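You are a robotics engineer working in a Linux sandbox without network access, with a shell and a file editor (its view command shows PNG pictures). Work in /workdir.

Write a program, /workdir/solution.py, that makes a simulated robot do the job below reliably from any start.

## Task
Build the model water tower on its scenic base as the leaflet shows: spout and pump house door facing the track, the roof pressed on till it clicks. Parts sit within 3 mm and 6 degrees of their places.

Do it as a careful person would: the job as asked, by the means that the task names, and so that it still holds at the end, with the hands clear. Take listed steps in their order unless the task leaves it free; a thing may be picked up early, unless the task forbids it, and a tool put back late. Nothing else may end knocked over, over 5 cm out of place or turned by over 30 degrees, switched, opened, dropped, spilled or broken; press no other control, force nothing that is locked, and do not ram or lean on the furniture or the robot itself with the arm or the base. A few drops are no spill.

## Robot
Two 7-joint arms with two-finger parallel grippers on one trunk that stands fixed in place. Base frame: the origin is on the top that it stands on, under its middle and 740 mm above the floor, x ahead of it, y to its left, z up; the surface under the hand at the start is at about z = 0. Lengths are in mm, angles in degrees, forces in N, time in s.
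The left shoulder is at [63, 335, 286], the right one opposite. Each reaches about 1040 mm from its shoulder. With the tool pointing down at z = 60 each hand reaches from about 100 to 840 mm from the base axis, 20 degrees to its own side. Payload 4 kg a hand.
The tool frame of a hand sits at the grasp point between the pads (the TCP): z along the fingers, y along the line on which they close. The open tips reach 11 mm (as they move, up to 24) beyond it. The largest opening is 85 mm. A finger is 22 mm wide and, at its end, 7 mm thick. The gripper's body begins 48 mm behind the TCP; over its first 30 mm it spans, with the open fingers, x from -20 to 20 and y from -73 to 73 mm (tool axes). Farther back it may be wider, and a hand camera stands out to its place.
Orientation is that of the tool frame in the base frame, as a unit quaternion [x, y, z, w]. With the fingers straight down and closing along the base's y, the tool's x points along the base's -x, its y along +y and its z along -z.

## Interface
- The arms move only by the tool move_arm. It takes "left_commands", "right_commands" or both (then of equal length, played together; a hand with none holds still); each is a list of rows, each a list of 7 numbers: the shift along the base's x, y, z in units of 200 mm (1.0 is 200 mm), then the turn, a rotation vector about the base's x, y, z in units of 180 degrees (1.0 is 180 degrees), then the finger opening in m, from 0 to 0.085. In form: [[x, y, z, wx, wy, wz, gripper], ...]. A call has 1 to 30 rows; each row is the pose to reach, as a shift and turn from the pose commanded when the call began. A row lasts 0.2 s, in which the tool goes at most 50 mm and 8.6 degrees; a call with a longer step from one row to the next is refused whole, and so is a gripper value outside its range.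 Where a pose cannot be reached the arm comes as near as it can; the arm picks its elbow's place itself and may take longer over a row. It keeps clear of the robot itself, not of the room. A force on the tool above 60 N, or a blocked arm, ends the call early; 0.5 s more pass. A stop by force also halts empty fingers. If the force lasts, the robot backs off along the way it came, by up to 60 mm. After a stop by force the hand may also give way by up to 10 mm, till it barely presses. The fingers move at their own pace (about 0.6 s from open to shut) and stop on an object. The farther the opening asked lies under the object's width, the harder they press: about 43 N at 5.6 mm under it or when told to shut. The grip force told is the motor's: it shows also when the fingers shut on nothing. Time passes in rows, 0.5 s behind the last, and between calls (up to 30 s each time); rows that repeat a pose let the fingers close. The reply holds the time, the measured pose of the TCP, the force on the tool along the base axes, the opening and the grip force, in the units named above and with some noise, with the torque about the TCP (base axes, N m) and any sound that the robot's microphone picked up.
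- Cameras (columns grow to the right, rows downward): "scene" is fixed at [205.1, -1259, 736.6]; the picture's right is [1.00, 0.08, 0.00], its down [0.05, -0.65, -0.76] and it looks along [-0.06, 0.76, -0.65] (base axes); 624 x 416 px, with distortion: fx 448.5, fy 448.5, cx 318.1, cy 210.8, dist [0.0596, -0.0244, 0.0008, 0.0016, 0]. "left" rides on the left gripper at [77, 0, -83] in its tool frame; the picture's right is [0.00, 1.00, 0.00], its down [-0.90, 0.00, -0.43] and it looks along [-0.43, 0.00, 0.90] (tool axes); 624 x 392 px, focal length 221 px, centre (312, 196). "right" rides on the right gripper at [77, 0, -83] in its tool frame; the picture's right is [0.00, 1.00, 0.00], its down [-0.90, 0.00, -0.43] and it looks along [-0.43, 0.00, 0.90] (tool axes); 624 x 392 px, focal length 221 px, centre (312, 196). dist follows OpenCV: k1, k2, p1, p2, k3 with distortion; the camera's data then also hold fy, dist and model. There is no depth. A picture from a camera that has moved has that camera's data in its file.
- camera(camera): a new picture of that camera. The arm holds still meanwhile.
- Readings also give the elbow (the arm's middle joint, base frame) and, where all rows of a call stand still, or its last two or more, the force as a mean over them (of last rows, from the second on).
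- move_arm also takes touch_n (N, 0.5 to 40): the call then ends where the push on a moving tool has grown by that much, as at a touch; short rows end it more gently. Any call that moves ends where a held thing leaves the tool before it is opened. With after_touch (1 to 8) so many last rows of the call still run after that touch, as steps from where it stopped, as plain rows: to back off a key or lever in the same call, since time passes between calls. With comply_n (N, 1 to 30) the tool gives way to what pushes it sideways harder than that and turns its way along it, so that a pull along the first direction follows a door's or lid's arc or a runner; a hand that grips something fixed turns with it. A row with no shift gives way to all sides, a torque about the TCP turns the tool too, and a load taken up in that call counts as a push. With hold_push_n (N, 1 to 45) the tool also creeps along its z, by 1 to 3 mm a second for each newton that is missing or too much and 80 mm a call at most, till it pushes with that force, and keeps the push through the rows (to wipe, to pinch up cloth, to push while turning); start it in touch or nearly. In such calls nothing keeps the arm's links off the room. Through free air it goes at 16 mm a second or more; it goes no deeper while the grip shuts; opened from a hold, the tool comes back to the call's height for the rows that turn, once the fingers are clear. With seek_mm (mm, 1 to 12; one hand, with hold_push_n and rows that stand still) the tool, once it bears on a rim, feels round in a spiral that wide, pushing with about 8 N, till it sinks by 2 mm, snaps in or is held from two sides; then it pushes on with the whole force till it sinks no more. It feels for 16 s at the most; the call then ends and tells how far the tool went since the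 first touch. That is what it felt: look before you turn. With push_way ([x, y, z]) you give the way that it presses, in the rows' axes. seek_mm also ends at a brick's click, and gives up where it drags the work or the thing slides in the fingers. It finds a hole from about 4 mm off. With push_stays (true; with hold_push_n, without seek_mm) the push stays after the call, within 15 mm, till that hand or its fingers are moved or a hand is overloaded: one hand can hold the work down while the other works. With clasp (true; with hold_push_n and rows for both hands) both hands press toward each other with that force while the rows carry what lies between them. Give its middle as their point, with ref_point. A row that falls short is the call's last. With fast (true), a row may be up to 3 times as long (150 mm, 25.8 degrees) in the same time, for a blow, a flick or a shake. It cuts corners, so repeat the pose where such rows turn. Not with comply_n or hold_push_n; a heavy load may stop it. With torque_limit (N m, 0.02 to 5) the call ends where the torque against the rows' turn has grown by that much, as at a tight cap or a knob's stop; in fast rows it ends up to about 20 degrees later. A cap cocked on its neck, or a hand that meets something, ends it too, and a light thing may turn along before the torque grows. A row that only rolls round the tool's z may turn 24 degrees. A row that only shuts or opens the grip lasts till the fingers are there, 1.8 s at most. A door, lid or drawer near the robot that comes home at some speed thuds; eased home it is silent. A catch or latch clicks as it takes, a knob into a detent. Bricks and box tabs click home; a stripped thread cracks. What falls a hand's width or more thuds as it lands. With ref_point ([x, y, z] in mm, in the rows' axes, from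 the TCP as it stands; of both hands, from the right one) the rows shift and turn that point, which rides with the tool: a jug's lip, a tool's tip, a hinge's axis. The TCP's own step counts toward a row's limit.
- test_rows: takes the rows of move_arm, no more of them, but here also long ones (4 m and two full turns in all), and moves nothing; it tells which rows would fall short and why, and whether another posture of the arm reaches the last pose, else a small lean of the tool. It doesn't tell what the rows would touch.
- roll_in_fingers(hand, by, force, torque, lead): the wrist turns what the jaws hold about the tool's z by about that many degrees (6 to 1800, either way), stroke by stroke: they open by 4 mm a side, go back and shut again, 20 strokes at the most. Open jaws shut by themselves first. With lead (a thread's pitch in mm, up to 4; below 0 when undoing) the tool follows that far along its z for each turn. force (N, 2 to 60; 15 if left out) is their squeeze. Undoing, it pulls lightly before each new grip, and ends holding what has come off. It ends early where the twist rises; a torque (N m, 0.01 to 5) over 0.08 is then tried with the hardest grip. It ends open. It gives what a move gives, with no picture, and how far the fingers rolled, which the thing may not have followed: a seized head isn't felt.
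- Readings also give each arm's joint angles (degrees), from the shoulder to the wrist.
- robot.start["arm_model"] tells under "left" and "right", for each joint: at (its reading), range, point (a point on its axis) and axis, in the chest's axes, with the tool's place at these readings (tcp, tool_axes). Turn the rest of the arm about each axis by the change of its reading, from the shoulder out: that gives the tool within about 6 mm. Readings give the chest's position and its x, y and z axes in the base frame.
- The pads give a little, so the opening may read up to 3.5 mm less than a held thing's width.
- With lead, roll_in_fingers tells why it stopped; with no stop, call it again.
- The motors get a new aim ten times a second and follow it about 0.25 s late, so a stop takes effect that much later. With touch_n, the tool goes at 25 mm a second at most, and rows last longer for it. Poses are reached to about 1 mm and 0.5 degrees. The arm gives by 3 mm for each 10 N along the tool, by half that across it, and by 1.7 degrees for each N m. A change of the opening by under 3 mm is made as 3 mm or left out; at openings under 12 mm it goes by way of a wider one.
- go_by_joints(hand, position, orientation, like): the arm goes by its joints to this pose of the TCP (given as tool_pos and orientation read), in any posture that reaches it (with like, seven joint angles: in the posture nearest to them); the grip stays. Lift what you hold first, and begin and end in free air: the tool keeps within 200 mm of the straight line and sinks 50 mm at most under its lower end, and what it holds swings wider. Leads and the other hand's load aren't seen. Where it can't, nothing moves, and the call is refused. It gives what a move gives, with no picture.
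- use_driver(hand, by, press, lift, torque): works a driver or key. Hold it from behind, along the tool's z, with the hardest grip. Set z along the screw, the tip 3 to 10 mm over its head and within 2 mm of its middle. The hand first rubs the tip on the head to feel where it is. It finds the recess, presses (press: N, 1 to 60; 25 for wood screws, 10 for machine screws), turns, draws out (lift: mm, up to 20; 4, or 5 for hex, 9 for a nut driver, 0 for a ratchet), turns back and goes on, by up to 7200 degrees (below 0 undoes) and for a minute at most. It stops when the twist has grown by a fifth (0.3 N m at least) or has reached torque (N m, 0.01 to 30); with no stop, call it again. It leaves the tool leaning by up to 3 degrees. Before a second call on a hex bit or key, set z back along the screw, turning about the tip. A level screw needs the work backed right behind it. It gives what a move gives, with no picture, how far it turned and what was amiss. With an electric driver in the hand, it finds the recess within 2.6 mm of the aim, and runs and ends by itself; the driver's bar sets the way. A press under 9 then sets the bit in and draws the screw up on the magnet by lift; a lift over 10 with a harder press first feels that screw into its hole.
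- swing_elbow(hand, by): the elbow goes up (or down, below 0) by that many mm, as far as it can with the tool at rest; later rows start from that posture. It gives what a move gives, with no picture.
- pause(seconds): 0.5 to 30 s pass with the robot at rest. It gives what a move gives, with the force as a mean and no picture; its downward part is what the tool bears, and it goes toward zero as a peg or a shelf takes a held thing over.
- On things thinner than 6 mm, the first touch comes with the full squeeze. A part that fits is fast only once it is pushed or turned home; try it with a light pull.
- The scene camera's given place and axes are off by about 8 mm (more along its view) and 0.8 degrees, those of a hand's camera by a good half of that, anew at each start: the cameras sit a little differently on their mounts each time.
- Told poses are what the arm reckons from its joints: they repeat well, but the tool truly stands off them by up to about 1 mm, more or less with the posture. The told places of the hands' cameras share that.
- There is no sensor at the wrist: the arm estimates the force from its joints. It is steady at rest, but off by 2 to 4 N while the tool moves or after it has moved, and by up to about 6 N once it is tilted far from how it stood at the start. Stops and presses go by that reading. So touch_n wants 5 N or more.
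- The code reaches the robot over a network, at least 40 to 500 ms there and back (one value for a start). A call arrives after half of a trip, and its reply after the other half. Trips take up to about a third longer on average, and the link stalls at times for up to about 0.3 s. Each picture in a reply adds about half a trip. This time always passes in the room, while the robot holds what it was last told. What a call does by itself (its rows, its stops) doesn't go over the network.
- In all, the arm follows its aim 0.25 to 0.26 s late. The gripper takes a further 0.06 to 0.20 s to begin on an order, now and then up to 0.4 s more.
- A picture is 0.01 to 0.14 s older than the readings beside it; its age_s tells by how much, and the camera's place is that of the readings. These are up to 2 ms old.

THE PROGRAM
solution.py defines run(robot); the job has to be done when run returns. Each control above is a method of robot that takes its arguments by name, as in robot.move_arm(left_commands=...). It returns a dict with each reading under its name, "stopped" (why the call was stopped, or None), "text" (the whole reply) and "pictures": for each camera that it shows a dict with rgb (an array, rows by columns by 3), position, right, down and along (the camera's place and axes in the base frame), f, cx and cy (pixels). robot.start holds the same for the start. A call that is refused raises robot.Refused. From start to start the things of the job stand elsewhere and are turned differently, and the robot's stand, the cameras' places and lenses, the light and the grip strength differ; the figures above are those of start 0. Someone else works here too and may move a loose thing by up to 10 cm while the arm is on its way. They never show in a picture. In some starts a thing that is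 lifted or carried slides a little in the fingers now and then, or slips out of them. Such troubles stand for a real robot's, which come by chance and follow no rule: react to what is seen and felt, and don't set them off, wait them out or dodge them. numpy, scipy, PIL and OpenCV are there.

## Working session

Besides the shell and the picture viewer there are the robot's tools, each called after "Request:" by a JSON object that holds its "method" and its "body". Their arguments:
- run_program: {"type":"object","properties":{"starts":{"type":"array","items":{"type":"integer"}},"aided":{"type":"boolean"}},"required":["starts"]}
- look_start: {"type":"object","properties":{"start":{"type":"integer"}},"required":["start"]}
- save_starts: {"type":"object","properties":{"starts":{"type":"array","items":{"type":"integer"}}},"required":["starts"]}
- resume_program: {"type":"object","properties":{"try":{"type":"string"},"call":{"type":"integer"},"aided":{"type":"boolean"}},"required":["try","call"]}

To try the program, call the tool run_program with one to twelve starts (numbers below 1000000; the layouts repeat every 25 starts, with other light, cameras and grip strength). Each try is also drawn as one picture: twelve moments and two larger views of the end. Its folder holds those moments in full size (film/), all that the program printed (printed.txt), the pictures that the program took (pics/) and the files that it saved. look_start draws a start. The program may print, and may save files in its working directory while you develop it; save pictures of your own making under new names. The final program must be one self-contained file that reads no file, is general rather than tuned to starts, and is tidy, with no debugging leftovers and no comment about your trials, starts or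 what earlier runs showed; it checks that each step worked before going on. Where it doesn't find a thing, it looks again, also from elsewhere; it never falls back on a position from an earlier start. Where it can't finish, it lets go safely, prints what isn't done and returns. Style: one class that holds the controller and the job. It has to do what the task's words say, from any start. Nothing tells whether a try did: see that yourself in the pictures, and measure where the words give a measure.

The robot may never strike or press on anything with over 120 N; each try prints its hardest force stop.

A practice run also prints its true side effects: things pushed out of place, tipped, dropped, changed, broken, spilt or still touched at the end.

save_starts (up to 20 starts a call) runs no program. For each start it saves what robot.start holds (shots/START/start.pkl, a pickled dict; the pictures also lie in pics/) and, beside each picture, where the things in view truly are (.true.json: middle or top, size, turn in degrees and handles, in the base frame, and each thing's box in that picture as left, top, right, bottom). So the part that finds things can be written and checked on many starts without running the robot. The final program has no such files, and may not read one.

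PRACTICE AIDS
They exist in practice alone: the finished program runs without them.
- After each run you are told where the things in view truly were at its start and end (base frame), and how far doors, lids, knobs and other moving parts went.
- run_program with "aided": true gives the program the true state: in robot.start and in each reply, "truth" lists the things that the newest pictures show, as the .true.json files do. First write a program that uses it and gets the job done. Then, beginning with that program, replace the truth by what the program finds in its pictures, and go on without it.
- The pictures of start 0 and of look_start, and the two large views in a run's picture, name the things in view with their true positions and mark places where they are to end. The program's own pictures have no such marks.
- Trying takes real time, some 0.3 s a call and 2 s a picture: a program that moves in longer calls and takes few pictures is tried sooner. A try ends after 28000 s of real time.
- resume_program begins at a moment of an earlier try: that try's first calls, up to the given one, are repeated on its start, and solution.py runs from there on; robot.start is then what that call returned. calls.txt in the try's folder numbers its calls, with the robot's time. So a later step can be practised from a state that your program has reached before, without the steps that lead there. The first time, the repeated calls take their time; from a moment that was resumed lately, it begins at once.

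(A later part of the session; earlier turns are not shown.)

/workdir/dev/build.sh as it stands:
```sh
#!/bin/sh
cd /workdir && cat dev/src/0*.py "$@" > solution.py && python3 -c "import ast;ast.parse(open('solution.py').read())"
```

```bash
cd /workdir && cat dev/src/01*.py dev/src/02*.py dev/src/03*.py
```

```text
"""Builds the model water tower on its scenic base, in the order of the leaflet.

Lengths are in mm, angles in degrees, forces in N. A pose is a 4 x 4 matrix. A part's own frame
has its origin under the middle of its foot, z up, and -y toward the track once it is in place.
A twist is a shift and a rotation vector, six numbers.
"""
from collections import Counter
from contextlib import suppress
from functools import lru_cache
from itertools import combinations, combinations_with_replacement, islice, pairwise, product
from types import SimpleNamespace as Record

import cv2
import numpy as np
from numpy.linalg import inv, norm
from scipy.sparse.csgraph import dijkstra
from scipy.spatial import ConvexHull
from scipy.spatial.transform import Rotation

UP = np.array([0.0, 0.0, 1.0])


# ---------------------------------------------------------------------------------- geometry

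def turn(axis, degrees):
    """The rotation matrix about the axis 'x', 'y' or 'z'; one for each angle of an array."""
    angle = np.radians(degrees)
    i, j = {'x': (1, 2), 'y': (2, 0), 'z': (0, 1)}[axis]
    matrix = np.zeros(np.shape(angle) + (3, 3)) + np.eye(3)
    matrix[..., i, i] = matrix[..., j, j] = np.cos(angle)
    matrix[..., j, i] = np.sin(angle)
    matrix[..., i, j] = -np.sin(angle)
    return matrix


def frame(position=(0, 0, 0), rotation=np.eye(3)):
    """The pose with this position and rotation; one for each of several."""
    pose = np.zeros(np.broadcast_shapes(np.shape(position)[:-1], rotation.shape[:-2]) + (4, 4))
    pose[..., :3, :3], pose[..., :3, 3], pose[..., 3, 3] = rotation, position, 1
    return pose


def placed(pose, points):
    """Where points given in the pose's own frame lie in the frame that the pose is given in."""
    return points @ pose[:3, :3].T + pose[:3, 3]


def raised(pose, height):
    return frame(height * UP) @ pose


def twisted(pose, twist):
    """The pose shifted, and turned about its own origin, along the outer frame's axes."""
    rotation = Rotation.from_rotvec(twist[3:], degrees=True).as_matrix()
    return frame(pose[:3, 3] + twist[:3], rotation @ pose[:3, :3])


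def twist_between(start, end):
    rotation = Rotation.from_matrix(end[:3, :3] @ start[:3, :3].T)
    return np.r_[end[:3, 3] - start[:3, 3], rotation.as_rotvec(degrees=True)]


def unit(vectors):
    return vectors / np.maximum(norm(vectors, axis=-1, keepdims=True), 1e-9)


def best_of(trials):
    """Of several scores, each with a pose, the pair with the highest."""
    return max(trials, key=lambda trial: trial[0])


def grid(*ranges):
    """All combinations of the ranges' values, one in each row."""
    return np.stack(np.meshgrid(*ranges, indexing='ij'), -1).reshape(-1, len(ranges)).astype(float)


# ------------------------------------------------------------------------------------ shapes
# A solid is a material and the corners of a convex body. A model is made of several solids.

def box(material, width, depth, bottom, top, x=0, y=0):
    return material, grid((x - width / 2, x + width / 2), (y - depth / 2, y + depth / 2),
                          (bottom, top))


def foot(material, width, depth, top):
    """A box whose lower edges are chamfered."""
    corners = [box(material, width, depth, 1.1, top), box(material, width - 2.2, depth - 2.2, 0, 0)]
    return material, np.vstack([points for _, points in corners])


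def lathe(material, profile, x=0, y=0, sides=24):
    """A round solid, from the radii and heights of its outline."""
    spokes = turn('z', np.arange(sides) * 360 / sides)[:, :, 0] * (1 + (np.pi / sides) ** 2 / 3)
    return material, np.vstack([radius * spokes + (x, y, z) for radius, z in profile])


def rod(material, start, end, width, thickness, sides=4):
    """A bar between two points with the same x; its thickness lies along x."""
    across = np.cross(unit(np.subtract(end, start)), (1, 0, 0))
    ring = turn('z', (np.arange(sides) + 0.5) * 360 / sides)[:, :2, 0] / np.cos(np.pi / sides)
    ring = ring @ [(thickness / 2, 0, 0), across * width / 2]
    return material, np.vstack([ring + start, ring + end])


def socket(material, width, depth, bottom, top, x, y):
    """The four chamfered walls round a place of this width and depth."""
    outline = (0, bottom), (0, top - 0.9), (0.9, top), (3.2, top), (3.2, bottom)
    return [(material, np.array([(x + (i or end) * (width / 2 + out),
                                  y + (j or end) * (depth / 2 + out), z)
                                 for end in (-1, 1) for out, z in outline]))
            for i, j in ((1, 0), (-1, 0), (0, 1), (0, -1))]


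def make_model(solids, step=2.0):
    """Works out the solids' faces, and points that far apart on their edges and their skin."""
    model = Record(faces=[], materials=np.array([material for material, _ in solids] + ['']),
                   corners=np.vstack([points for _, points in solids]), balls=[])
    edges, skin = [], []
    for index, (_, points) in enumerate(solids):
        hull = ConvexHull(points)
        faces = hull.equations
        model.faces.append(faces[np.unique(faces.round(4), axis=0, return_index=True)[1]])
        model.balls.append((*points.mean(0), norm(points - points.mean(0), axis=1).max()))
        for (face, corner), other in np.ndenumerate(hull.neighbors):
            if other > face and faces[face, :3] @ faces[other, :3] < 0.9995:
                a, b = points[np.delete(hull.simplices[face], corner)]
                count = max(1, round(norm(b - a) / step))
                edges += [(a + (b - a) * (k + 0.5) / count, unit(b - a), faces[face, :3],
                           faces[other, :3]) for k in range(count)]
        triangles = points[hull.simplices]
        areas = norm(np.cross(*(triangles[:, 1:] - triangles[:, :1]).swapaxes(0, 1)), axis=1) / 2
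        count = int(areas.sum() / (1.5 * step) ** 2) + 1
        which = np.searchsorted(np.cumsum(areas), (np.arange(count) + 0.5) * areas.sum() / count)
        share = np.arange(count)[:, None] * (0.7548777, 0.5698403) % 1
        share[share.sum(1) > 1] = 1 - share[share.sum(1) > 1]
        spots = np.einsum('nk,nkj->nj', np.c_[share, 1 - share.sum(1)], triangles[which])
        skin.append(np.c_[spots, faces[which, :3], np.full(count, index)])
    model.balls = np.array(model.balls)

    def outside(points):
        return np.all([(points @ f[:, :3].T + f[:, 3]).max(1) > 0 for f in model.faces], axis=0)

    edges, skin = np.array(edges), np.vstack(skin)
    edges = edges[outside(edges[:, 0] + 0.2 * (edges[:, 2] + edges[:, 3]))]
    skin = skin[outside(skin[:, :3] + 0.2 * skin[:, 3:6])]
    model.edges, model.tangents, model.flanks = edges[:, 0], edges[:, 1], edges[:, 2:]
    model.sharp = (edges[:, 2] * edges[:, 3]).sum(1) < 0.8
    model.skin, model.normals = skin[:, :3], skin[:, 3:6]
    model.paint = model.materials[skin[:, 6].astype(int)]
    model.cloud = np.vstack([model.corners, model.edges[model.sharp], model.skin])
    model.middle = (model.corners.min(0) + model.corners.max(0)) / 2
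    model.radius = norm(model.corners - model.middle, axis=1).max()
    return model


def clearance(points, body):
    """About how far the nearest of the points is from a body; below 0 if it is inside."""
    local = placed(inv(body.pose), points)
    return min((local @ faces[:, :3].T + faces[:, 3]).max(1).min() for faces in body.model.faces)


def cast(model, eye, rays):
    """For each ray: at which multiple of its length it meets the model, which solid, what normal."""
    first, solid, normal = np.full(len(rays), np.inf), np.full(len(rays), -1), np.zeros_like(rays)
    towards = model.balls[:, :3] - eye
    misses = (towards ** 2).sum(1)[:, None] - (towards @ unit(rays).T) ** 2
    close = misses < model.balls[:, 3:] ** 2
    for index in np.flatnonzero(close.any(1)):
        faces, some = model.faces[index], np.flatnonzero(close[index])
        slope = rays[some] @ faces[:, :3].T + 1e-12
        crossing = -(faces[:, :3] @ eye + faces[:, 3]) / slope
        entering = np.where(slope < 0, crossing, -np.inf)
        entry, leave = entering.max(1), np.where(slope > 0, crossing, np.inf).min(1)
        hit = (0 < entry) & (entry < np.minimum(leave, first[some]))
        first[some[hit]], solid[some[hit]] = entry[hit], index
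        normal[some[hit]] = faces[entering[hit].argmax(1), :3]
    return first, solid, normal


# ----------------------------------------------------------------------------------- the kit

SIDES = (-1, 1)

SOLIDS = {
    'base': [box('moss', 184, 124, 0, 13.5), box('grass', 184, 124, 13.5, 14),
             box('track', 184, 36, 14, 15, 0, -43.3),
             *(box('track', 184, 1.2, 15, 19, 0, -43.3 + 8.8 * side) for side in SIDES),
             *socket('stone', 12.5, 52.5, 14, 21, -45, 18),
             *socket('stone', 12.5, 52.5, 14, 21, 1, 18),
             *socket('stone', 18.5, 18.5, 14, 21, -22, 18),
             *socket('stone', 14.5, 20.5, 14, 21, -72, 18),
             *socket('stone', 38.5, 32.5, 14, 21, 58, 22)],
    'bent': [foot('timber', 12, 52, 9), box('timber', 8, 52, 56, 62),
             *(box('timber', 7, 7, 9, 56, 0, y) for y in (-21, 0, 21)),
             *(lathe('timber', [(2.4, 62), (2.4, 66.5), (1.2, 68)], 0, 19 * side, 12)
               for side in SIDES),
             *(rod('timber', (4 * side, -22 * side, 12), (4 * side, 22 * side, 53), 3, 1)
               for side in SIDES)],
    'pipe housing': [foot('stone', 18, 18, 8), box('yellow', 18, 18, 8, 62)],
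    'platform': [box('plank', 58, 58, 0, 8), box('plank', 32, 22, 0, 8, 0, -40),
                 lathe('plank', [(10, 8), (10, 13.5), (8.5, 15)]),
                 *socket('plank', 20.5, 14.5, 8, 15, 0, -40),
                 *(lathe('hole', [(2.9, -0.03), (2.9, 8.03)], 23 * i, 19 * j, 12)
                   for i, j in product(SIDES, SIDES))],
    'tank': [lathe('red', [(27.3, 0), (27.3, 50)], sides=36),
             lathe('inside', [(24, 49), (24, 50.03)], sides=36),
             lathe('hole', [(10.4, -0.03), (10.4, 1)])],
    'roof': [lathe('slate', [(23.5, 0), (23.5, 6)], sides=36),
             lathe('slate', [(28.6, 6), (28.6, 7.5), (0, 20)], sides=36),
             lathe('yellow', [(6.6, 12), (6.6, 27.5), (0, 32)], sides=18)],
    'spout': [foot('timber', 20, 14, 10), box('timber', 20, 4, 46, 50),
              *(box('timber', 4, 4, 10, 46, 8 * side) for side in SIDES),
              rod('steel', (0, -1, 9.7), (0, -18.5, 48.6), 5.8, 5.8, 12)],
    'ladder': [foot('ivory', 14, 20, 13),
               *(box('ivory', 3.6, 2.4, 13, 118, 0, 6.35 * side) for side in SIDES),
               *(box('ivory', 1.6, 10.3, z, z + 1.6) for z in np.arange(111.3, 55, -7.04))],
    'pump house': [foot('stone', 38, 32, 8), box('yellow', 38, 32, 8, 34),
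                   ('slate', np.vstack([grid((-21, 21), (-18, 18), [34]), grid((-21, 21), [0], [46])])),
                   box('red', 6, 6, 35, 52, 12, 7), box('door', 9.6, 0.6, 9, 31, -9, -16),
                   box('glass', 9, 0.6, 19, 28, 8, -16)],
}
MODELS = {kind: make_model(solids) for kind, solids in SOLIDS.items()}

# The solids that tell the front of a part from its back, and the rest of that part.
TELLTALES = {kind: (make_model(SOLIDS[kind][count:], 1), make_model(SOLIDS[kind][:count]))
             for kind, count in (('spout', 4), ('pump house', 3))}
HALF_TURN = frame(rotation=turn('z', 180))
LADDER_FOOT = make_model(SOLIDS['ladder'][:1], 1)

# How the materials look beside the table: the logarithms of red over green, of blue over green
# and of green, and how much each varies. A shadow takes up to so much off the last.
SHADOW = 0.6
COLOURS = {
    'table': ((0.01, -0.015, 0.1), (0.035, 0.045, 0.35)),
    'grass': ((-0.11, -0.53, -0.3), (0.08, 0.13, 0.4)),
    'track': ((0.1, -0.1, -0.65), (0.05, 0.05, 0.5)),
    'timber': ((0.22, -0.17, -1.25), (0.07, 0.07, 0.45)),
    'plank': ((0.19, -0.25, -0.55), (0.045, 0.07, 0.45)),
    'yellow': ((0.125, -0.34, -0.2), (0.04, 0.07, 0.4)),
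    'red': ((0.62, -0.13, -1.4), (0.16, 0.1, 0.7)),
    'slate': ((0, 0.02, -0.85), (0.03, 0.03, 0.27)),
    'ivory': ((0.04, -0.03, 0), (0.025, 0.03, 0.35)),
}

# The leaflet's steps: the part, its place on the base, and what bears it there.
STEPS = [('bent', (-45, 18, 14), 'base'), ('bent', (1, 18, 14), 'base'),
         ('pipe housing', (-22, 18, 14), 'base'), ('platform', (-22, 18, 76), 'bent'),
         ('tank', (-22, 18, 84), 'platform'), ('roof', (-22, 18, 128), 'tank'),
         ('spout', (-22, -22, 84), 'platform'), ('ladder', (-72, 18, 14), 'base'),
         ('pump house', (58, 22, 14), 'base')]

# The height of the rims and pegs that a part has to pass on the last of its way.
RIM = 7

# The parts that are easiest to tell come first, so that they are not taken for others.
SEARCH_ORDER = ['tank', 'pipe housing', 'pump house', 'platform', 'roof', 'bent', 'spout', 'ladder']

# In how many turns about its upright a part looks and fits the same.
SYMMETRY = {'base': 1, 'bent': 2, 'pipe housing': 4, 'platform': 1, 'tank': 24, 'roof': 24,
            'spout': 1, 'ladder': 2, 'pump house': 1}


def hold(headings, width, height, reaches, play=0, handicap=0, shifts=(0,)):
    """A spot where the pads may bear, with the hand at these headings and the part this wide.

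    The spot is at a height, and shifted along the pads. The fingertips reach so far past it, best
    first, and the pads may lie aside of it by the play.
    """
    return Record(headings=headings, width=width, spots=grid(shifts, [0], [height]),
                  reaches=reaches, play=play, handicap=handicap)


# The holds with high handicaps are for parts that have fallen.
HOLDS = {
    'bent': [hold([0], 52, 59, (12, 6), 6), hold([90], 8, 59, (12, 8), 12, 4),
             hold([0], 49, 32, (5,), 0, 12), hold([0], 52, 6, (5,), 0, 14, (-2, 2))],
    'pipe housing': [hold([0], 18, 52, (10,), 6), hold([0], 18, 57, (8, 5), 6, 1),
                     hold([0], 18, 32, (7,), 0, 12), hold([0], 18, 12, (7,), 0, 14)],
    'platform': [hold([90, 270], 58, 5, (3.5, 1.5, -0.3, -2)),
                 hold(range(0, 360, 45), 20, 12, (3.2,), 0, 35)],
    'tank': [hold([0], 54.6, 36, (14, 7)), hold([0], 54.6, 16, (12, 7), 0, 12)],
    'roof': [hold([0], 13.2, 23, (5, 3, 1.5), 6)],
    'spout': [hold([90, 270], 20, 42, (12, 7), 6), hold([90, 270], 20, 25, (7,), 0, 12),
              hold([90, 270], 20, 6, (5,), 0, 12, (-3, 3)), hold([0, 180], 14, 7, (5,), 0, 12, (-6, 6)),
              hold([0, 180], 4, 46, (), 0, 12, (-8.5, 8.5))],
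    'ladder': [hold([0], 15.1, 106, (14, 7), 6), hold([90], 3.6, 106, (14, 7), 0, 3),
               hold([0], 15.1, 50, (5,), 0, 14), hold([0], 20, 8, (5,), 0, 12, (-2, 2)),
               hold([90], 14, 8, (5,), 0, 12, (-4, 4))],
    'pump house': [hold([90, 270], 42, 37, (10, 6), 6), hold([0, 180], 36, 34, (10, 6), 12, 4),
                   hold([0, 180], 32, 14, (7,), 0, 14), hold([90, 270], 38, 14, (7,), 0, 14)],
}

# A leaflet leans back from the line that it stands on, and faces its own -y.
LEAFLET_LEAN = 27
LEAFLET = make_model([('paper', grid((-210, 210), (0, 3), (0, 297)) @ turn('x', -LEAFLET_LEAN).T),
                      box('paper', 420, 193, 0, 3, 0, 96.5)], step=8)


@lru_cache(maxsize=None)
def rests_of(kind):
    """The poses in which a part can rest on the table, the most upright first."""
    model, rests = MODELS[kind], {}
    corners = model.corners - model.skin.mean(0)
    rocking = turn('z', np.arange(0, 360, 30)) @ turn('x', 3) @ -UP
    for normal in ConvexHull(corners).equations[:, :3]:
        rotation = Rotation.align_vectors([-UP], [normal])[0].as_matrix()
        turned = corners @ rotation.T
        if (turned @ rocking.T).max(0).min() > -turned[:, 2].min():
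            heading = (np.degrees(np.arctan2(normal[1], normal[0])) + 10) % (360 / SYMMETRY[kind])
            name = round(normal[2], 1), heading // 20 * (abs(normal[2]) < 0.99)
            spot = rotation @ (0, 0, model.middle[2])
            rests[name] = frame((*-spot[:2], -(model.corners @ rotation[2]).min()), rotation)
    return [rests[name] for name in sorted(rests)]


def grounded(model, pose):
    """The pose set upright if it nearly is, and on the table if it nearly is."""
    if pose[2, 2] > 0.997:
        righting = Rotation.align_vectors([UP], [pose[:3, 2]])[0].as_rotvec(degrees=True)
        pose = twisted(pose @ frame(model.middle), np.r_[0, 0, 0, righting]) @ frame(-model.middle)
    lowest = placed(pose, model.corners)[:, 2].min()
    return raised(pose, -lowest) if lowest < 3 else pose


def spins_of(kind):
    """The turns about its upright that leave a part as it was."""
    return frame(rotation=turn('z', np.arange(0, 360, 360 / SYMMETRY[kind])))


# --------------------------------------------------------------------------------- the robot

HANDS = ('left', 'right')
SHOULDERS = {'left': np.array([60, 330, 285.8]), 'right': np.array([60, -330, 285.8])}
UPPER_ARM, FOREARM, WRIST = 420.8, 314.4, 309.5
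JOINT_LOW = np.array([-170, -40, -170, 8, -170, -112, -166])
JOINT_HIGH = np.array([170, 100, 170, 144, 170, 112, 166])
JOINT_EFFORT = np.array([1, 1, 1, 0.7, 0.3, 0.5, 0.25])
POINTING_DOWN = np.diag([-1.0, 1, -1])
CAMERA_MOUNT = frame((77, 0, -83), turn('y', -25.487) @ turn('z', 90))
WIDEST = 85

# The room that each of the hand's boxes needs from the part that it grasps and over the table, and
# the height at which it also clears whatever else may lie about.
PART_ROOM = np.array([0.3, 2, 4] * 2 + [4] * 6)
TABLE_ROOM = np.array([0.2, 2, 5] * 2 + [9] * 6)
CLUTTER_ROOM = np.array([0, 0, 20] * 2 + [42] * 6)

# The robot's own fixed parts: the two pedestals, and the mast between them.
STAND = Record(pose=np.eye(4), model=make_model(
    [*(lathe('robot', [(50, 0), (50, 340)], *SHOULDERS[hand][:2], 12) for hand in HANDS),
     lathe('robot', [(46, 0), (46, 85)], sides=12), box('robot', 182, 58, 85, 110, -11),
     ('robot', np.vstack([box('', 30, 30, 95, 95, -10)[1], box('', 30, 30, 800, 800, -180)[1]]))],
    step=8))


def arm_frames(hand, joints):
    """The places of the elbow and the wrist, and the tool's pose, at these joint angles."""
    sign = 1 if hand == 'left' else -1
    upper = turn('z', -sign * joints[0]) @ turn('y', joints[1])
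    lower = upper @ turn('z', sign * joints[2]) @ turn('y', joints[3])
    tool = lower @ turn('z', sign * joints[4]) @ turn('y', joints[5])
    elbow = SHOULDERS[hand] + UPPER_ARM * upper[:, 2]
    wrist = elbow + FOREARM * lower[:, 2]
    return elbow, wrist, frame(wrist + WRIST * tool[:, 2], tool @ turn('z', sign * joints[6] + 180))


def joints_for(hand, poses):
    """The joint angles, elbow up, for tool poses; not a number where one is out of reach."""
    sign = 1 if hand == 'left' else -1
    x, y, z = np.moveaxis(poses[..., :3, 3] - WRIST * poses[..., :3, 2] - SHOULDERS[hand], -1, 0)
    cosine = (x * x + y * y + z * z - UPPER_ARM ** 2 - FOREARM ** 2) / (2 * UPPER_ARM * FOREARM)
    elbow = np.arccos(np.clip(cosine, -1, 1))
    lean = (np.arctan2(np.hypot(x, y), z)
            - np.arctan2(FOREARM * np.sin(elbow), UPPER_ARM + FOREARM * np.cos(elbow)))
    swing = np.arctan2(y, x)
    forearm = turn('z', np.degrees(swing)) @ turn('y', np.degrees(lean + elbow))
    rest = forearm.swapaxes(-1, -2) @ poses[..., :3, :3] @ turn('z', 180)
    way = np.where(rest[..., 0, 2] < -0.6 * np.abs(rest[..., 1, 2]), -1, 1)
    roll = np.arctan2(way * rest[..., 1, 2], way * rest[..., 0, 2])
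    bend = way * np.arccos(np.clip(rest[..., 2, 2], -1, 1))
    spin = np.arctan2(way * rest[..., 2, 1], -way * rest[..., 2, 0])
    joints = np.degrees(np.stack([-sign * swing, lean, 0 * lean, elbow, sign * roll, bend,
                                  sign * spin], -1))
    inside = ((joints > JOINT_LOW) & (joints < JOINT_HIGH)).all(-1)
    return np.where(inside[..., None], joints, np.nan)


def waypoints(start, goal):
    """Two postures, and others to pass between them: with one joint moved, or the arm drawn in."""
    sidesteps = 25 * np.eye(7)[[0, 1, 3, 5]]
    aside = [end + side * step for end in (start, goal) for step in sidesteps for side in SIDES]
    inward = [joints + share * (np.array([joints[0], 0, 0, 70, 0, 108, joints[6]]) - joints)
              for joints in (start, (start + goal) / 2, goal) for share in (0.15, 0.3, 0.5, 0.75, 1)]
    return np.array([start, goal, *np.clip(aside + inward, JOINT_LOW + 2, JOINT_HIGH - 2)])


def fingertip(gap):
    """How far the fingertips reach beyond the tool's point at this opening."""
    return np.sqrt(57.15 ** 2 - (gap / 2 - 4.9) ** 2) - 32.04


@lru_cache(maxsize=None)
def hand_boxes(gap):
    """The hand and wrist as boxes with rounded edges: middles, half sizes and edge radii."""
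    tip, inner, wide = fingertip(gap), gap / 2, 63 + 0.13 * gap
    finger = [(-11, inner, tip - 37.5, 11, inner + 7.5, tip, 0),
              (-11, inner + 7, tip - 37.5, 11, inner + 14, tip - 5, 1),
              (-19, inner + 1, tip - 58, 19, inner + 33, tip - 36, 3)]
    body = [(-20, -wide, -97, 20, wide, min(tip - 56, -48), 3),
            (30, -18, -122, 99, 18, -80, 2), (-56, -18, -122, -30, 18, -80, 2),
            (-45, -45, -360, 45, 45, -97, 38), (-38, -38, -130, 38, 38, -90, 12),
            (35, -46, -172, 82, 46, -133, 8)]
    finger = np.array(finger)
    boxes = np.vstack([finger, finger * (1, -1, 1, 1, -1, 1, 1), body])
    return ((boxes[:, :3] + boxes[:, 3:6]) / 2,
            np.abs(boxes[:, :3] - boxes[:, 3:6]) / 2 - boxes[:, 6:], boxes[:, 6])


@lru_cache(maxsize=None)
def finger_model(gap):
    """The fingers' outline, as what they hide from the hand's camera."""
    return make_model([('robot', middle + (half + radius) * grid(SIDES, SIDES, SIDES))
                       for middle, half, radius in list(zip(*hand_boxes(gap)))[:7]], step=50)


def pad_model(gap):
    """The pads in detail: a plate and a layer of rubber each, with rounded tips."""
    arc = turn('y', [0, 30, 60, 90])[:, ::2, 2] * 5 + (6, fingertip(gap) - 5)
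    outline = [*arc, (11, fingertip(gap) - 37.3)]
    return make_model([(material, np.array([(i * x, j * (gap / 2 + y), z)
                                            for x, z in outline for i in SIDES for y in layer]))
                       for material, layer in (('rubber', (0.2, 1.5)), ('plate', (1.5, 6.8)))
                       for j in SIDES], step=1.5)


def pad_backing(gap):
    """The parts of the fingers that hide some edges of the pads."""
    tip = fingertip(gap)
    return make_model([solid for side in SIDES for solid in (
        box('robot', 14, 12, tip - 40, tip - 4, 0, side * (gap / 2 + 7.5)),
        box('robot', 38, 30, tip - 70, tip - 43, 0, side * (gap / 2 + 19)))], step=50)


def hand_distances(points, gap):
    """How far the nearest of the points, given in the tool's frame, is from each of its boxes."""
    middles, halves, radii = hand_boxes(gap)
    beyond = np.maximum(np.abs(points[:, None] - middles) - halves, 0)
    return np.sqrt(np.einsum('nbk,nbk->nb', beyond, beyond).min(0, initial=1e6)) - radii


def hand_extents(poses, gap, direction):
    """How far each of the hand's boxes reaches along a direction, at each of the tool poses."""
    middles, halves, radii = hand_boxes(gap)
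    along = direction @ poses[..., :3, :3]
    return ((poses[..., :3, 3] @ direction)[..., None] + along @ middles.T
            + np.abs(along) @ halves.T + radii)


@lru_cache(maxsize=None)
def grasps_of(kind):
    """The ways to hold a part: the tool's poses in the part's frame, the widths, and their costs."""
    cloud, grasps = MODELS[kind].cloud[::3], []
    for way in HOLDS[kind]:
        touches = [(reach, aside, rank + abs(aside) / 6) for rank, reach in enumerate(way.reaches)
                   for aside in range(-way.play, way.play + 1, 6)]
        touches += [(reach, (11 - reach) * side, 10 - reach) for reach in (2, 4) for side in SIDES]
        for heading, spot, tilt, (reach, aside, cost) in product(way.headings, way.spots,
                                                                 range(-180, 180, 10), touches):
            pose = (frame(rotation=turn('z', heading)) @ frame(spot, turn('y', tilt) @ POINTING_DOWN)
                    @ frame((-aside, 0, reach - fingertip(way.width))))
            if (hand_distances(placed(inv(pose), cloud), way.width + 2) > PART_ROOM).all():
                grasps.append((pose, way.width, way.handicap + cost))
    return [np.array(column) for column in zip(*grasps)]


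def reach_costs(hand, poses, widths, rise):
    """How awkward it is to come straight down to each of the tool poses; infinite if impossible."""
    joints = np.array([joints_for(hand, raised(poses, share * rise)) for share in (0, 0.5, 1)])
    margins = np.minimum(joints - JOINT_LOW, JOINT_HIGH - joints).min((0, -1))
    straight = np.abs(joints[..., 5]).min(0)
    slant = np.degrees(np.arccos(np.clip(-poses[..., 2, 2], -1, 1)))
    costs = (slant / 15) ** 1.5 + np.maximum(0, 6 - margins) / 3 + np.maximum(0, 25 - straight) / 3
    for width in np.unique(widths):
        heights = -hand_extents(poses[widths == width], width, -UP)
        low = np.maximum(CLUTTER_ROOM - heights, 0).max(-1)
        costs[widths == width] += np.where((heights > TABLE_ROOM).all(-1), 3 * np.sqrt(low), np.inf)
    smooth = np.abs(joints[2] - joints[0]).max(-1) < 45
    return np.where(smooth & ~np.isnan(costs), costs, np.inf)
```

```bash
cd /workdir && sh dev/build.sh dev/debug.py && cat dev/src/04*.py
```

```text
# ---------------------------------------------------------------------------------- pictures

GAMMA = 2.0

# How far a thing may be from where it is thought to be: if it rests on the level, or in any way.
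ROUGHLY = [6, 6, 0.1, 0.05, 0.05, 10]
NEARLY = [1.5, 1.5, 0.1, 0.05, 0.05, 2]
LOOSELY = [3, 3, 3, 5, 5, 5]

# The table as a plan of square cells.
CELL = 4
PLAN = np.float32(grid(range(-400, 1000, CELL), range(-1200, 1200, CELL), [0])).reshape(-1, 2400 // CELL, 3)


def within(spot, radius):
    """The cells of the plan that are that near to a spot."""
    return norm(PLAN[..., :2] - spot[:2], axis=-1) < radius


def make_view(picture):
    """A picture, freed of distortion, with its camera's pose and its gradients."""
    rgb, focal = picture['rgb'], np.array([picture['f'], picture.get('fy', picture['f'])])
    centre = np.array([picture['cx'], picture['cy']]) - 0.5
    if 'dist' in picture:
        lens = np.array([[focal[0], 0, centre[0]], [0, focal[1], centre[1]], [0, 0, 1]])
        rgb = cv2.undistort(rgb, lens, np.array(picture['dist'], float))
    axes = Rotation.from_matrix(np.transpose([picture[k] for k in ('right', 'down', 'along')]))
    light = cv2.GaussianBlur((rgb / np.float32(255)) ** GAMMA, (0, 0), 0.6)
    return Record(rgb=rgb, focal=focal, centre=centre, size=np.array(rgb.shape[1::-1]),
                  pose=frame(picture['position'], axes.as_matrix()), foreground=[],
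                  slopes=[cv2.Scharr(light, -1, *way, scale=2000).astype(np.int16)
                          for way in ((1, 0), (0, 1))],
                  gain=255 / 64000 / GAMMA * (light.mean(2) + 0.002) ** (1 / GAMMA - 1))


def project(view, points):
    local = (points - view.pose[:3, 3]) @ view.pose[:3, :3]
    return local[..., :2] / np.maximum(local[..., 2:], 1) * view.focal + view.centre


def hidden(eye, points, bodies):
    """Which of the points the bodies hide from the eye."""
    covered = np.zeros(len(points), bool)
    for body in bodies:
        back = inv(body.pose)
        covered |= cast(body.model, placed(back, eye), (points - eye) @ back[:3, :3].T)[0] < 0.99
    return covered


def in_picture(view, pixels):
    return ((pixels > 2) & (pixels < view.size - 3)).all(-1)


def shown_edges(body, view, others):
    """The numbers of the body's edge points at which the view should show an edge."""
    model, eye = body.model, placed(inv(body.pose), view.pose[:3, 3])
    facing = np.einsum('nj,nkj->nk', model.edges - eye, model.flanks) < 0
    points = placed(body.pose, model.edges)
    shown = np.flatnonzero(((facing[:, 0] != facing[:, 1]) | facing[:, 0] & model.sharp)
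                           & in_picture(view, project(view, points)))
    rays = model.edges[shown] - eye
    aside = 0.15 * unit(np.cross(rays, model.tangents[shown]))
    (far_a, solid_a, normal_a), (far_b, solid_b, normal_b) = (
        cast(model, eye, rays + side * aside) for side in SIDES)
    foremost = np.abs(np.minimum(far_a, far_b) - 1) * norm(rays, axis=1) < 1.5
    contrast = ((model.materials[solid_a] != model.materials[solid_b])
                | ((normal_a * normal_b).sum(1) < 0.8))
    shown = shown[foremost & contrast]
    return shown[~hidden(view.pose[:3, 3], points[shown], others + view.foreground)]


def nearest_edges(view, pixels, normals, leeway):
    """How far along each normal the picture has an edge across it, and how surely (0 to 1)."""
    steps = np.arange(-np.ceil(2.5 * leeway) - 1, np.ceil(2.5 * leeway) + 1.1, 0.5)
    probes = (pixels[:, None] + steps[:, None] * normals[:, None]).astype(np.float32)
    gx, gy = (cv2.remap(slope, probes, None, cv2.INTER_CUBIC).astype(np.float32)
              for slope in view.slopes)
    across = norm(gx * normals[:, None, :1] + gy * normals[:, None, 1:], axis=2)
    aligned = across ** 2 / ((gx ** 2 + gy ** 2).sum(2) + 1e-6)
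    before, here, after = across[:, :-2], across[:, 1:-1], across[:, 2:]
    peak = (here > before) & (here >= after)
    offsets = steps[1:-1] + peak * (before - after) / np.minimum(before - 2 * here + after, -1e-6) / 4
    contrast = here * cv2.remap(view.gain, probes, None, cv2.INTER_LINEAR)[:, 1:-1]
    weights = (peak * contrast ** 2 / (contrast ** 2 + 64) * aligned[:, 1:-1] ** 4
               * np.exp(-(offsets / leeway) ** 2 / 2))
    total = weights.sum(1)
    return (weights * offsets).sum(1) / (total + 1e-9), total / (total + 0.15)


def edge_equations(body, shown, view, leeway, pivot):
    """How edge points move in the picture with a twist about the pivot, and how far they should."""
    if not len(shown):
        return np.zeros((0, 6)), np.zeros(0), np.zeros(0)
    points = placed(body.pose, body.model.edges[shown])
    pixels = project(view, points)
    along = unit(project(view, points + body.model.tangents[shown] @ body.pose[:3, :3].T) - pixels)
    normals = along[:, ::-1] * (-1, 1)
    depths = (points - view.pose[:3, 3]) @ view.pose[:3, 2:3]
    pulls = np.c_[normals * view.focal, -(normals * (pixels - view.centre)).sum(1)] / depths
    pulls = pulls @ view.pose[:3, :3].T
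    return (np.c_[pulls, np.radians(np.cross(points - pivot, pulls))],
            *nearest_edges(view, pixels, normals, leeway))


def fit(body, views, others, spread, pivot=None):
    """Moves the body onto its edges in the pictures, and tells what share of them it found.

    The spread says how far it may be off, as a twist about the pivot or else about its origin.
    """
    start = anchor = body.pose if pivot is None else frame(pivot)
    prior, relative = np.diag(10 / np.square(spread)), inv(anchor) @ body.pose
    for leeways in ((2.5, 2, 1.5, 1.2), (1, 0.8, 0.7, 0.7)):
        shown = [shown_edges(body, view, others) for view in views]
        for leeway in leeways:
            motion, offsets, weights = map(np.concatenate, zip(*(
                edge_equations(body, some, view, leeway, anchor[:3, 3])
                for some, view in zip(shown, views))))
            weighted = motion.T * weights / leeway
            anchor = twisted(anchor, np.linalg.solve(
                weighted @ motion + prior, weighted @ offsets + prior @ twist_between(anchor, start)))
            body.pose = anchor @ relative
    return weights.sum() / (len(weights) + 10)


def share_found(body, view, others):
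    """What share of the body's edges one view shows where they should be."""
    weights = edge_equations(body, shown_edges(body, view, others), view, 0.7, np.zeros(3))[2]
    return weights.sum() / (len(weights) + 10)


def facing(kind, pose, views, others):
    """How much better the views show a part facing as at this pose than the other way round."""
    if kind not in TELLTALES:
        return np.inf
    lead = 0
    for view, (sign, way) in product(views, ((1, pose), (-1, pose @ HALF_TURN))):
        telltale, rest = (Record(model=model, pose=way) for model in TELLTALES[kind])
        lead += sign * share_found(telltale, view, [rest, *others])
    return lead


def turned_by_foot(pose, views, others):
    """The pose of a standing ladder, fitted from every heading, as its rungs blur from afar."""
    trials = []
    for start in pose @ frame(rotation=turn('z', np.arange(0, 180, 15))):
        ladder = Record(model=MODELS['ladder'], pose=start)
        share = fit(ladder, views, others, ROUGHLY)
        sole = Record(model=LADDER_FOOT, pose=ladder.pose)
        trials.append((share + np.mean([share_found(sole, view, others) for view in views]), ladder.pose))
    return best_of(trials)[1]


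def turned_by_rungs(pose, view, others):
    """The pose of a standing ladder, turned till its rungs run as they do in a view from above.

    Their edges are too short and too thin to tell this one by one.
    """
    heights = np.arange(30, 114, 0.5)
    line = placed(pose, np.outer(heights, UP))
    heights = heights[in_picture(view, project(view, line))
                      & ~hidden(view.pose[:3, 3], line, others + view.foreground)]
    front, side, above = np.abs(unit(placed(inv(pose), view.pose[:3, 3]) - 80 * UP))
    if pose[2, 2] < 0.99 or len(heights) < 60 or front < 1.5 * side or above < 0.3:
        return pose
    strip, grey = grid([0], np.linspace(-3.5, 3.5, 8), heights), np.float32(view.rgb).mean(2)
    poses, smears = pose @ frame(rotation=turn('z', np.arange(-24, 24.1, 0.5))), []
    for trial in poses:
        pixels = np.float32(project(view, placed(trial, strip))).reshape(8, -1, 2)
        steps = np.diff(cv2.remap(grey, pixels, None, cv2.INTER_CUBIC))
        smears.append(steps.var(0).mean() / steps.var())
    return poses[cv2.GaussianBlur(np.array(smears), (0, 0), 2).argmin()]


def tints(rgb):
    smooth = cv2.GaussianBlur(rgb.astype(np.float32), (0, 0), 0.7)
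    return np.log(smooth + 4) @ np.float32([[1, 0, 0], [-1, -1, 1], [0, 1, 0]])


def add_maps(view, table_tint):
    """Maps where the view has edges in each of eight directions, and where it has each colour."""
    gx, gy = (slope * view.gain[..., None] for slope in view.slopes)
    across, diagonal = (gx * gx - gy * gy).sum(2), (2 * gx * gy).sum(2)
    power = np.hypot(across, diagonal)
    strength = power / (power + max(60, 8 * np.median(power)))
    direction = np.arctan2(diagonal, across)
    crest = power > 0.6 * cv2.dilate(power, None)
    lines = [crest * strength * ((1 + np.cos(direction - np.float32(k * np.pi / 4))) / 2) ** 6 for k in range(8)]
    lines = [cv2.GaussianBlur(cv2.dilate(line, None), (0, 0), 0.8) for line in lines]
    tint = tints(view.rgb) - table_tint
    colours = {}
    for name, (mean, spread) in COLOURS.items():
        off = tint - np.float32(mean)
        off[..., 2] -= np.clip(off[..., 2], -SHADOW, 0)
        colours[name] = (1 + np.square(off / np.float32(spread)).sum(2) / 6) ** -2
    # The ladder is as pale as the table, but full of edges.
    colours['ivory'] = cv2.dilate(colours['ivory'] * cv2.GaussianBlur(strength, (0, 0), 1.5), None)
    view.maps = (255 * np.array([*lines, *colours.values()])).astype(np.uint8)


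def mask(view, blockers):
    """Maps where the view is clear of these bodies and of the hand that took it."""
    columns, rows = view.size // 4
    pixels = grid(range(rows), range(columns))[:, ::-1] * 4 + 1.5
    rays = np.c_[(pixels - view.centre) / view.focal, np.ones(len(pixels))] @ view.pose[:3, :3].T
    eye = view.pose[:3, 3]
    blocked = hidden(eye, eye + rays * eye[2] / np.maximum(-rays[:, 2:], 0.05),
                     blockers + view.foreground)
    view.clear = cv2.resize(1 - blocked.reshape(rows, columns).astype(np.uint8), view.size,
                            interpolation=cv2.INTER_NEAREST)
    view.clear[[0, -1]] = view.clear[:, [0, -1]] = 0


def look_up(view, points, layers):
    """The maps' values where the points show, and whether they do."""
    u, v = np.moveaxis(np.clip(project(view, points) + 0.5, 0, view.size - 1).astype(int), -1, 0)
    return view.maps[layers, v, u] / 255, view.clear[v, u]


def colour_layers(paint):
    return np.array([8 + list(COLOURS).index(name) if name in COLOURS else -1 for name in paint], int)


def thinned(numbers, count):
    return numbers[np.linspace(0, len(numbers) - 1, min(count, len(numbers))).astype(int)]


def likeness(model, pose, shifts, view):
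    """How like the model the view is at shifts of a pose (0 to 1), and what share of it is in sight."""
    eye = placed(inv(pose), view.pose[:3, 3] - shifts.mean(0))
    facing = np.einsum('nj,nkj->nk', model.edges - eye, model.flanks) < 0
    rim = thinned(np.flatnonzero((facing[:, 0] != facing[:, 1]) | facing[:, 0] & model.sharp), 90)
    points = placed(pose, model.edges[rim])
    middle = points + shifts.mean(0)
    along = project(view, middle + model.tangents[rim] @ pose[:3, :3].T) - project(view, middle)
    layers = (np.round(np.arctan2(along[:, 1], along[:, 0]) * 8 / np.pi).astype(int) + 4) % 8
    values, clear = look_up(view, points + shifts[:, None], layers)
    match, sight = (values * clear).sum(1) / (clear.sum(1) + 1), clear.mean(1)
    face = thinned(np.flatnonzero(np.isin(model.paint, list(COLOURS))
                                  & ((unit(eye - model.skin) * model.normals).sum(1) > 0.2)), 50)
    if len(face):
        values, clear = look_up(view, placed(pose, model.skin[face]) + shifts[:, None],
                                colour_layers(model.paint[face]))
        match = np.sqrt(match * (values * clear).sum(1) / (clear.sum(1) + 1))
    return match, sight


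def scores(model, poses, shifts, views):
    """The likeness of each pose at each shift, over the views that show it best."""
    middle = placed(poses[0], model.middle) + shifts.mean(0)
    worth = [look_up(view, middle, 0)[1] / norm(middle - view.pose[:3, 3]) ** 2 for view in views]
    best = [k for k in np.argsort(worth)[::-1][:4] if worth[k] > 0] or [len(views) - 1]
    total, weight = np.zeros((2, len(poses), len(shifts)))
    for k, (number, pose) in product(best, enumerate(poses)):
        match, sight = likeness(model, pose, shifts, views[k])
        sight = sight * (worth[k] / worth[best[0]] if worth[k] else 1)
        total[number] += match * sight
        weight[number] += sight
    return total / (weight + 0.15)


def best_match(model, poses, shifts, views):
    """The score and the pose of the best of the poses at the best of the shifts."""
    table = scores(model, poses, shifts, views)
    number, shift = np.unravel_index(table.argmax(), table.shape)
    return table.max(), frame(shifts[shift]) @ poses[number]


def match_near(kind, pose, views):
    """The best match for a part that rests like this, near this place and turned in any way."""
    model = MODELS[kind]
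    step = max(3, model.radius / 18)
    period = 360 / SYMMETRY[kind] if abs(pose[2, 2]) > 0.99 else 360
    coarse = min(15, np.degrees(2 * step / model.radius))
    for angles, offsets in ((np.arange(0, period, coarse), np.arange(-7, 8) * step),
                            (np.linspace(-coarse, coarse, 7), np.linspace(-step, step, 7))):
        middle = placed(pose, model.middle)
        poses = frame(middle, turn('z', angles)) @ frame(-middle) @ pose
        score, pose = best_match(model, poses, grid(offsets, offsets, [0]), views)
    return score, pose


def on_table(view, picture, height):
    """A picture as it falls on the cells of the table's plan, at a height above them."""
    lens = np.array([[view.focal[0], 0, view.centre[0]], [0, view.focal[1], view.centre[1]], [0, 0, 1]])
    cells = np.transpose([(0, CELL, 0), (CELL, 0, 0), PLAN[0, 0] + height * UP - view.pose[:3, 3]])
    return cv2.warpPerspective(picture, lens @ view.pose[:3, :3].T @ cells, PLAN.shape[1::-1],
                               flags=cv2.INTER_LINEAR | cv2.WARP_INVERSE_MAP).astype(np.float32)


def agreement(views, layers, heights):
    """For each cell of the plan: how well all views agree on these colours at these heights."""
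    total, weight = 0.1 * np.log(0.08), 0.1
    for view in views:
        clear = [on_table(view, view.clear, height) for height in heights]
        values = sum(on_table(view, view.maps[layer], height) * free
                     for layer, height, free in zip(layers, heights, clear)) / 255
        worth = sum(clear) / len(clear) * 400 ** 2 / np.square(PLAN - np.float32(view.pose[:3, 3])).sum(2)
        total, weight = total + worth * np.log(values / (sum(clear) + 1e-6) + 0.08), weight + worth
    return np.exp(total / weight) - 0.08


def likely_spots(model, views, allowed, count):
    """The spots where the views have the colours of an upright model, with table round it."""
    skin, out = model.skin, norm(model.skin[:, :2], axis=1)
    painted = np.flatnonzero(np.isin(model.paint, list(COLOURS)))
    core = painted[np.argsort(out[painted])[:len(painted) // 6]]
    core = thinned(core[np.argsort(skin[core, 2])], 6)
    reach = out.max() / CELL
    votes = cv2.GaussianBlur(agreement(views, colour_layers(model.paint[core]), skin[core, 2]),
                             (0, 0), reach / 4)
    table = agreement(views, colour_layers(['table']), [0])
    ring = np.zeros((2 * int(reach) + 13,) * 2, np.float32)
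    cv2.circle(ring, (int(reach) + 6,) * 2, int(reach) + 4, 1, 3)
    ring /= ring.sum()
    votes = (votes - 0.6 * cv2.filter2D(votes, -1, ring)) * cv2.filter2D(table, -1, ring) * allowed
    spots = []
    for _ in range(count):
        row, column = np.unravel_index(votes.argmax(), votes.shape)
        spots.append(PLAN[row, column])
        cv2.circle(votes, (column, row), int(reach) + 2, -1, -1)
    return spots


def sightings(kind, views, allowed, count):
    """The scores and poses at which the views may show an upright thing, the best first."""
    found = [match_near(kind, frame(spot), views)
             for spot in likely_spots(MODELS[kind], views, allowed, count)]
    return sorted(found, key=lambda sighting: -sighting[0])


def upright_spots(kind, views, allowed):
    """The middles of what may well be this thing standing upright, the likeliest first."""
    return [placed(pose, MODELS[kind].middle)
            for score, pose in sightings(kind, views, allowed, 4) if score > 0.25]


def coloured_spots(model, views, allowed, count):
    """The points, at any height, at which the views agree best on the model's main colour."""
    layer = np.bincount(colour_layers(model.paint[np.isin(model.paint, list(COLOURS))])).argmax()
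    heights, spots = np.arange(4, 160, 8), []
    votes = np.array([cv2.GaussianBlur(agreement(views, [layer], [height]), (0, 0), 2.5) * allowed
                      for height in heights])
    for _ in range(count):
        level, row, column = np.unravel_index(votes.argmax(), votes.shape)
        spots.append(PLAN[row, column] + heights[level] * UP)
        votes[:, within(spots[-1], model.radius + 10)] = -1
    return spots


def rockings(degrees, axes):
    """No turn, and turns by that much to and fro about each of the axes."""
    return np.array([np.eye(3), *(turn(axis, side * degrees) for axis in axes for side in SIDES)])


def lying_matches(kind, spot, views, others, leaning):
    """Scores and poses for a part near a spot, in each of its rests; the best first.

    Where other things are near, it may also lie on them, or lean out of a rest about these axes.
    """
    model, found = MODELS[kind], []
    column = spot + np.outer(np.linspace(-spot[2], 0, 12), UP)
    propped = min(clearance(column, body) for body in others) < model.radius + 10
    for rest, lean in product(rests_of(kind), rockings(20, leaning if propped else '')):
        rotation = lean @ rest[:3, :3]
        low = -((model.corners - model.middle) @ rotation[2]).min()
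        found += [match_near(kind, frame((*spot[:2], z), rotation) @ frame(-model.middle), views)
                  for z in (low, max(low + 15, spot[2]))[:1 + propped]]
    return sorted(found, key=lambda match: -match[0])


def is_borne(body, others):
    """Tells whether a body lies on the table or on another, and neither in the table nor the base."""
    points = placed(body.pose, body.model.cloud)
    floors = [clearance(points, other) for other in others if other.model is MODELS['base']]
    gaps = [clearance(points, other) for other in others]
    return min([points[:, 2].min(), *floors]) > -3.5 and min(points[:, 2].min(), *gaps) < 4


def fit_upright(kind, spot, views, others):
    """The merit and the pose of the best fit of a thing that stands on the table near a spot."""
    score, pose = match_near(kind, frame(spot * (1, 1, 0)), views)
    trial = Record(model=MODELS[kind], pose=pose)
    return score * fit(trial, views, others, ROUGHLY), trial.pose


def fit_lying(kind, spot, views, others):
    """The merit and the pose of the best fit of a part that lies in any way near a spot."""
    model, trials = MODELS[kind], []
    spot, = coloured_spots(model, views, within(spot, 35), 1)
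    for _, pose in lying_matches(kind, spot, views, others, 'xy')[:16]:
        for step in (4, 4, 3, 3, 2, 2, 1.5, 1):
            middle, turns = placed(pose, model.middle), rockings(75 * step / model.radius, 'xyz')
            _, pose = best_match(model, frame(middle, turns) @ frame(-middle) @ pose,
                                 grid(*[(-step, 0, step)] * 3), views)
        trial = Record(model=model, pose=pose)
        share = fit(trial, views, others, LOOSELY, placed(pose, model.middle))
        merit = share * scores(model, [trial.pose], np.zeros((1, 3)), views)[0, 0]
        trials.append((merit if is_borne(trial, others) else 0.6 * merit, trial.pose))
    merit, pose = best_of(trials)
    return merit, grounded(model, pose)


def landmarks(views):
    """The points in the room at which like features of two views meet."""
    sift, features, points = cv2.SIFT_create(1500, contrastThreshold=0.02), [], []
    for view in views:
        spots, marks = sift.detectAndCompute(view.rgb, view.clear)
        rays = np.c_[(cv2.KeyPoint_convert(spots) - view.centre) / view.focal, np.ones(len(spots))]
        features.append((view.pose[:3, 3], unit(rays @ view.pose[:3, :3].T), unit(marks)))
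    for (eye_a, rays_a, marks_a), (eye_b, rays_b, marks_b) in combinations(features, 2):
        in_plane = np.abs(unit(np.cross(eye_b - eye_a, rays_a)) @ rays_b.T) < 0.007
        alike = marks_a @ marks_b.T * in_plane
        partner = alike.argmax(1)
        mutual = (alike.argmax(0)[partner] == np.arange(len(alike))) & (alike.max(1) > 0.85)
        rays_a, rays_b = rays_a[mutual], rays_b[partner[mutual]]
        across = np.cross(rays_a, rays_b)
        far = (np.cross(eye_b - eye_a, rays_b) * across).sum(1) / ((across ** 2).sum(1) + 1e-9)
        sound = (far > 100) & (far < 900) & (norm(across, axis=1) > 0.15)
        points.append((eye_a + far[:, None] * rays_a)[sound])
    return np.vstack(points)


def leaflets_in(views):
    """The leaflets that the views show: leaning planes full of landmarks, with the right outline."""
    points, headings, found = landmarks(views), turn('z', np.arange(360)), []
    points = points[(points[:, 2] > 25) & (points[:, 2] < 270)]
    while True:
        feet = headings[:, :, 1] @ points.T - points[:, 2] * np.tan(np.radians(LEAFLET_LEAN))
        votes = np.float32([np.histogram(row, np.arange(-1201, 1202, 2))[0] for row in feet])
        heading, line = np.unravel_index(cv2.GaussianBlur(votes, (0, 1), 2).argmax(), votes.shape)
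        on_sheet = np.abs(feet[heading] - (2 * line - 1200)) < 6
        if on_sheet.sum() < 20:
            return found
        along = headings[heading][:, 0]
        pose = frame(rotation=headings[heading]) @ frame((np.median(points[on_sheet] @ along),
                                                          2 * line - 1200, 0))
        leaflet = Record(model=LEAFLET)
        _, leaflet.pose = best_match(LEAFLET, [pose], np.outer(range(-180, 181, 3), along), views)
        fit(leaflet, views, [STAND], ROUGHLY)
        if fit(leaflet, views, [STAND], ROUGHLY) < 0.42:
            return found
        found.append(leaflet)
        points = points[np.abs(feet[heading] - (2 * line - 1200)) > 25]


def mount_by_pads(picture, views):
    """Where a camera sits on its hand, from the pads, which all its views show in the same place."""
    still = make_view({**picture, 'rgb': np.percentile([view.rgb for view in views], 60, axis=0)})
    still.pose, gap = CAMERA_MOUNT, views[0].gap
    add_maps(still, 0)
    mask(still, [])
    pads, backing = Record(model=pad_model(gap)), Record(model=pad_backing(gap), pose=np.eye(4))
    shifts = grid(*[np.linspace(-13, 13, 27)] * 3)
    table = scores(pads.model, [np.eye(4)], shifts, [still])[0]
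    trials = []
    for shift in shifts[np.argsort(-table)[:60:5]]:
        pads.pose = frame(shift)
        trials.append((fit(pads, [still], [backing], [3, 3, 3, 0.001, 0.001, 1]), pads.pose))
    return inv(best_of(trials)[1]) @ CAMERA_MOUNT


def mount_by_base(mount, base, views, others, spread):
    """Turns a camera's mount about the pads till its views agree on the base, which moves along."""
    prior = np.diag(30 / np.square([0.3, 0.3, 0.5, 0.7, 0.7, 0.15, *spread]))
    start, change = base.pose, np.eye(4)
    for leeways in ((5, 4, 3, 3, 2), (2, 1.5, 1.2, 1, 0.8, 0.8)):
        shown = [shown_edges(base, view, others) for view in views]
        for leeway in leeways:
            normal = prior
            right = prior @ np.r_[twist_between(change, np.eye(4)), twist_between(base.pose, start)]
            for view, some in zip(views, shown):
                view.pose = view.tool @ change @ mount
                motion, offsets, weights = edge_equations(base, some, view, leeway, base.pose[:3, 3])
                own = edge_equations(base, some, view, leeway, view.tool[:3, 3])[0]
                motion = np.c_[-own @ np.kron(np.eye(2), view.tool[:3, :3]), motion]
                normal = normal + motion.T * weights @ motion
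                right = right + motion.T * weights @ offsets
            step = np.linalg.solve(normal, right)
            change, base.pose = twisted(change, step[:6]), twisted(base.pose, step[6:])
    return change @ mount
```

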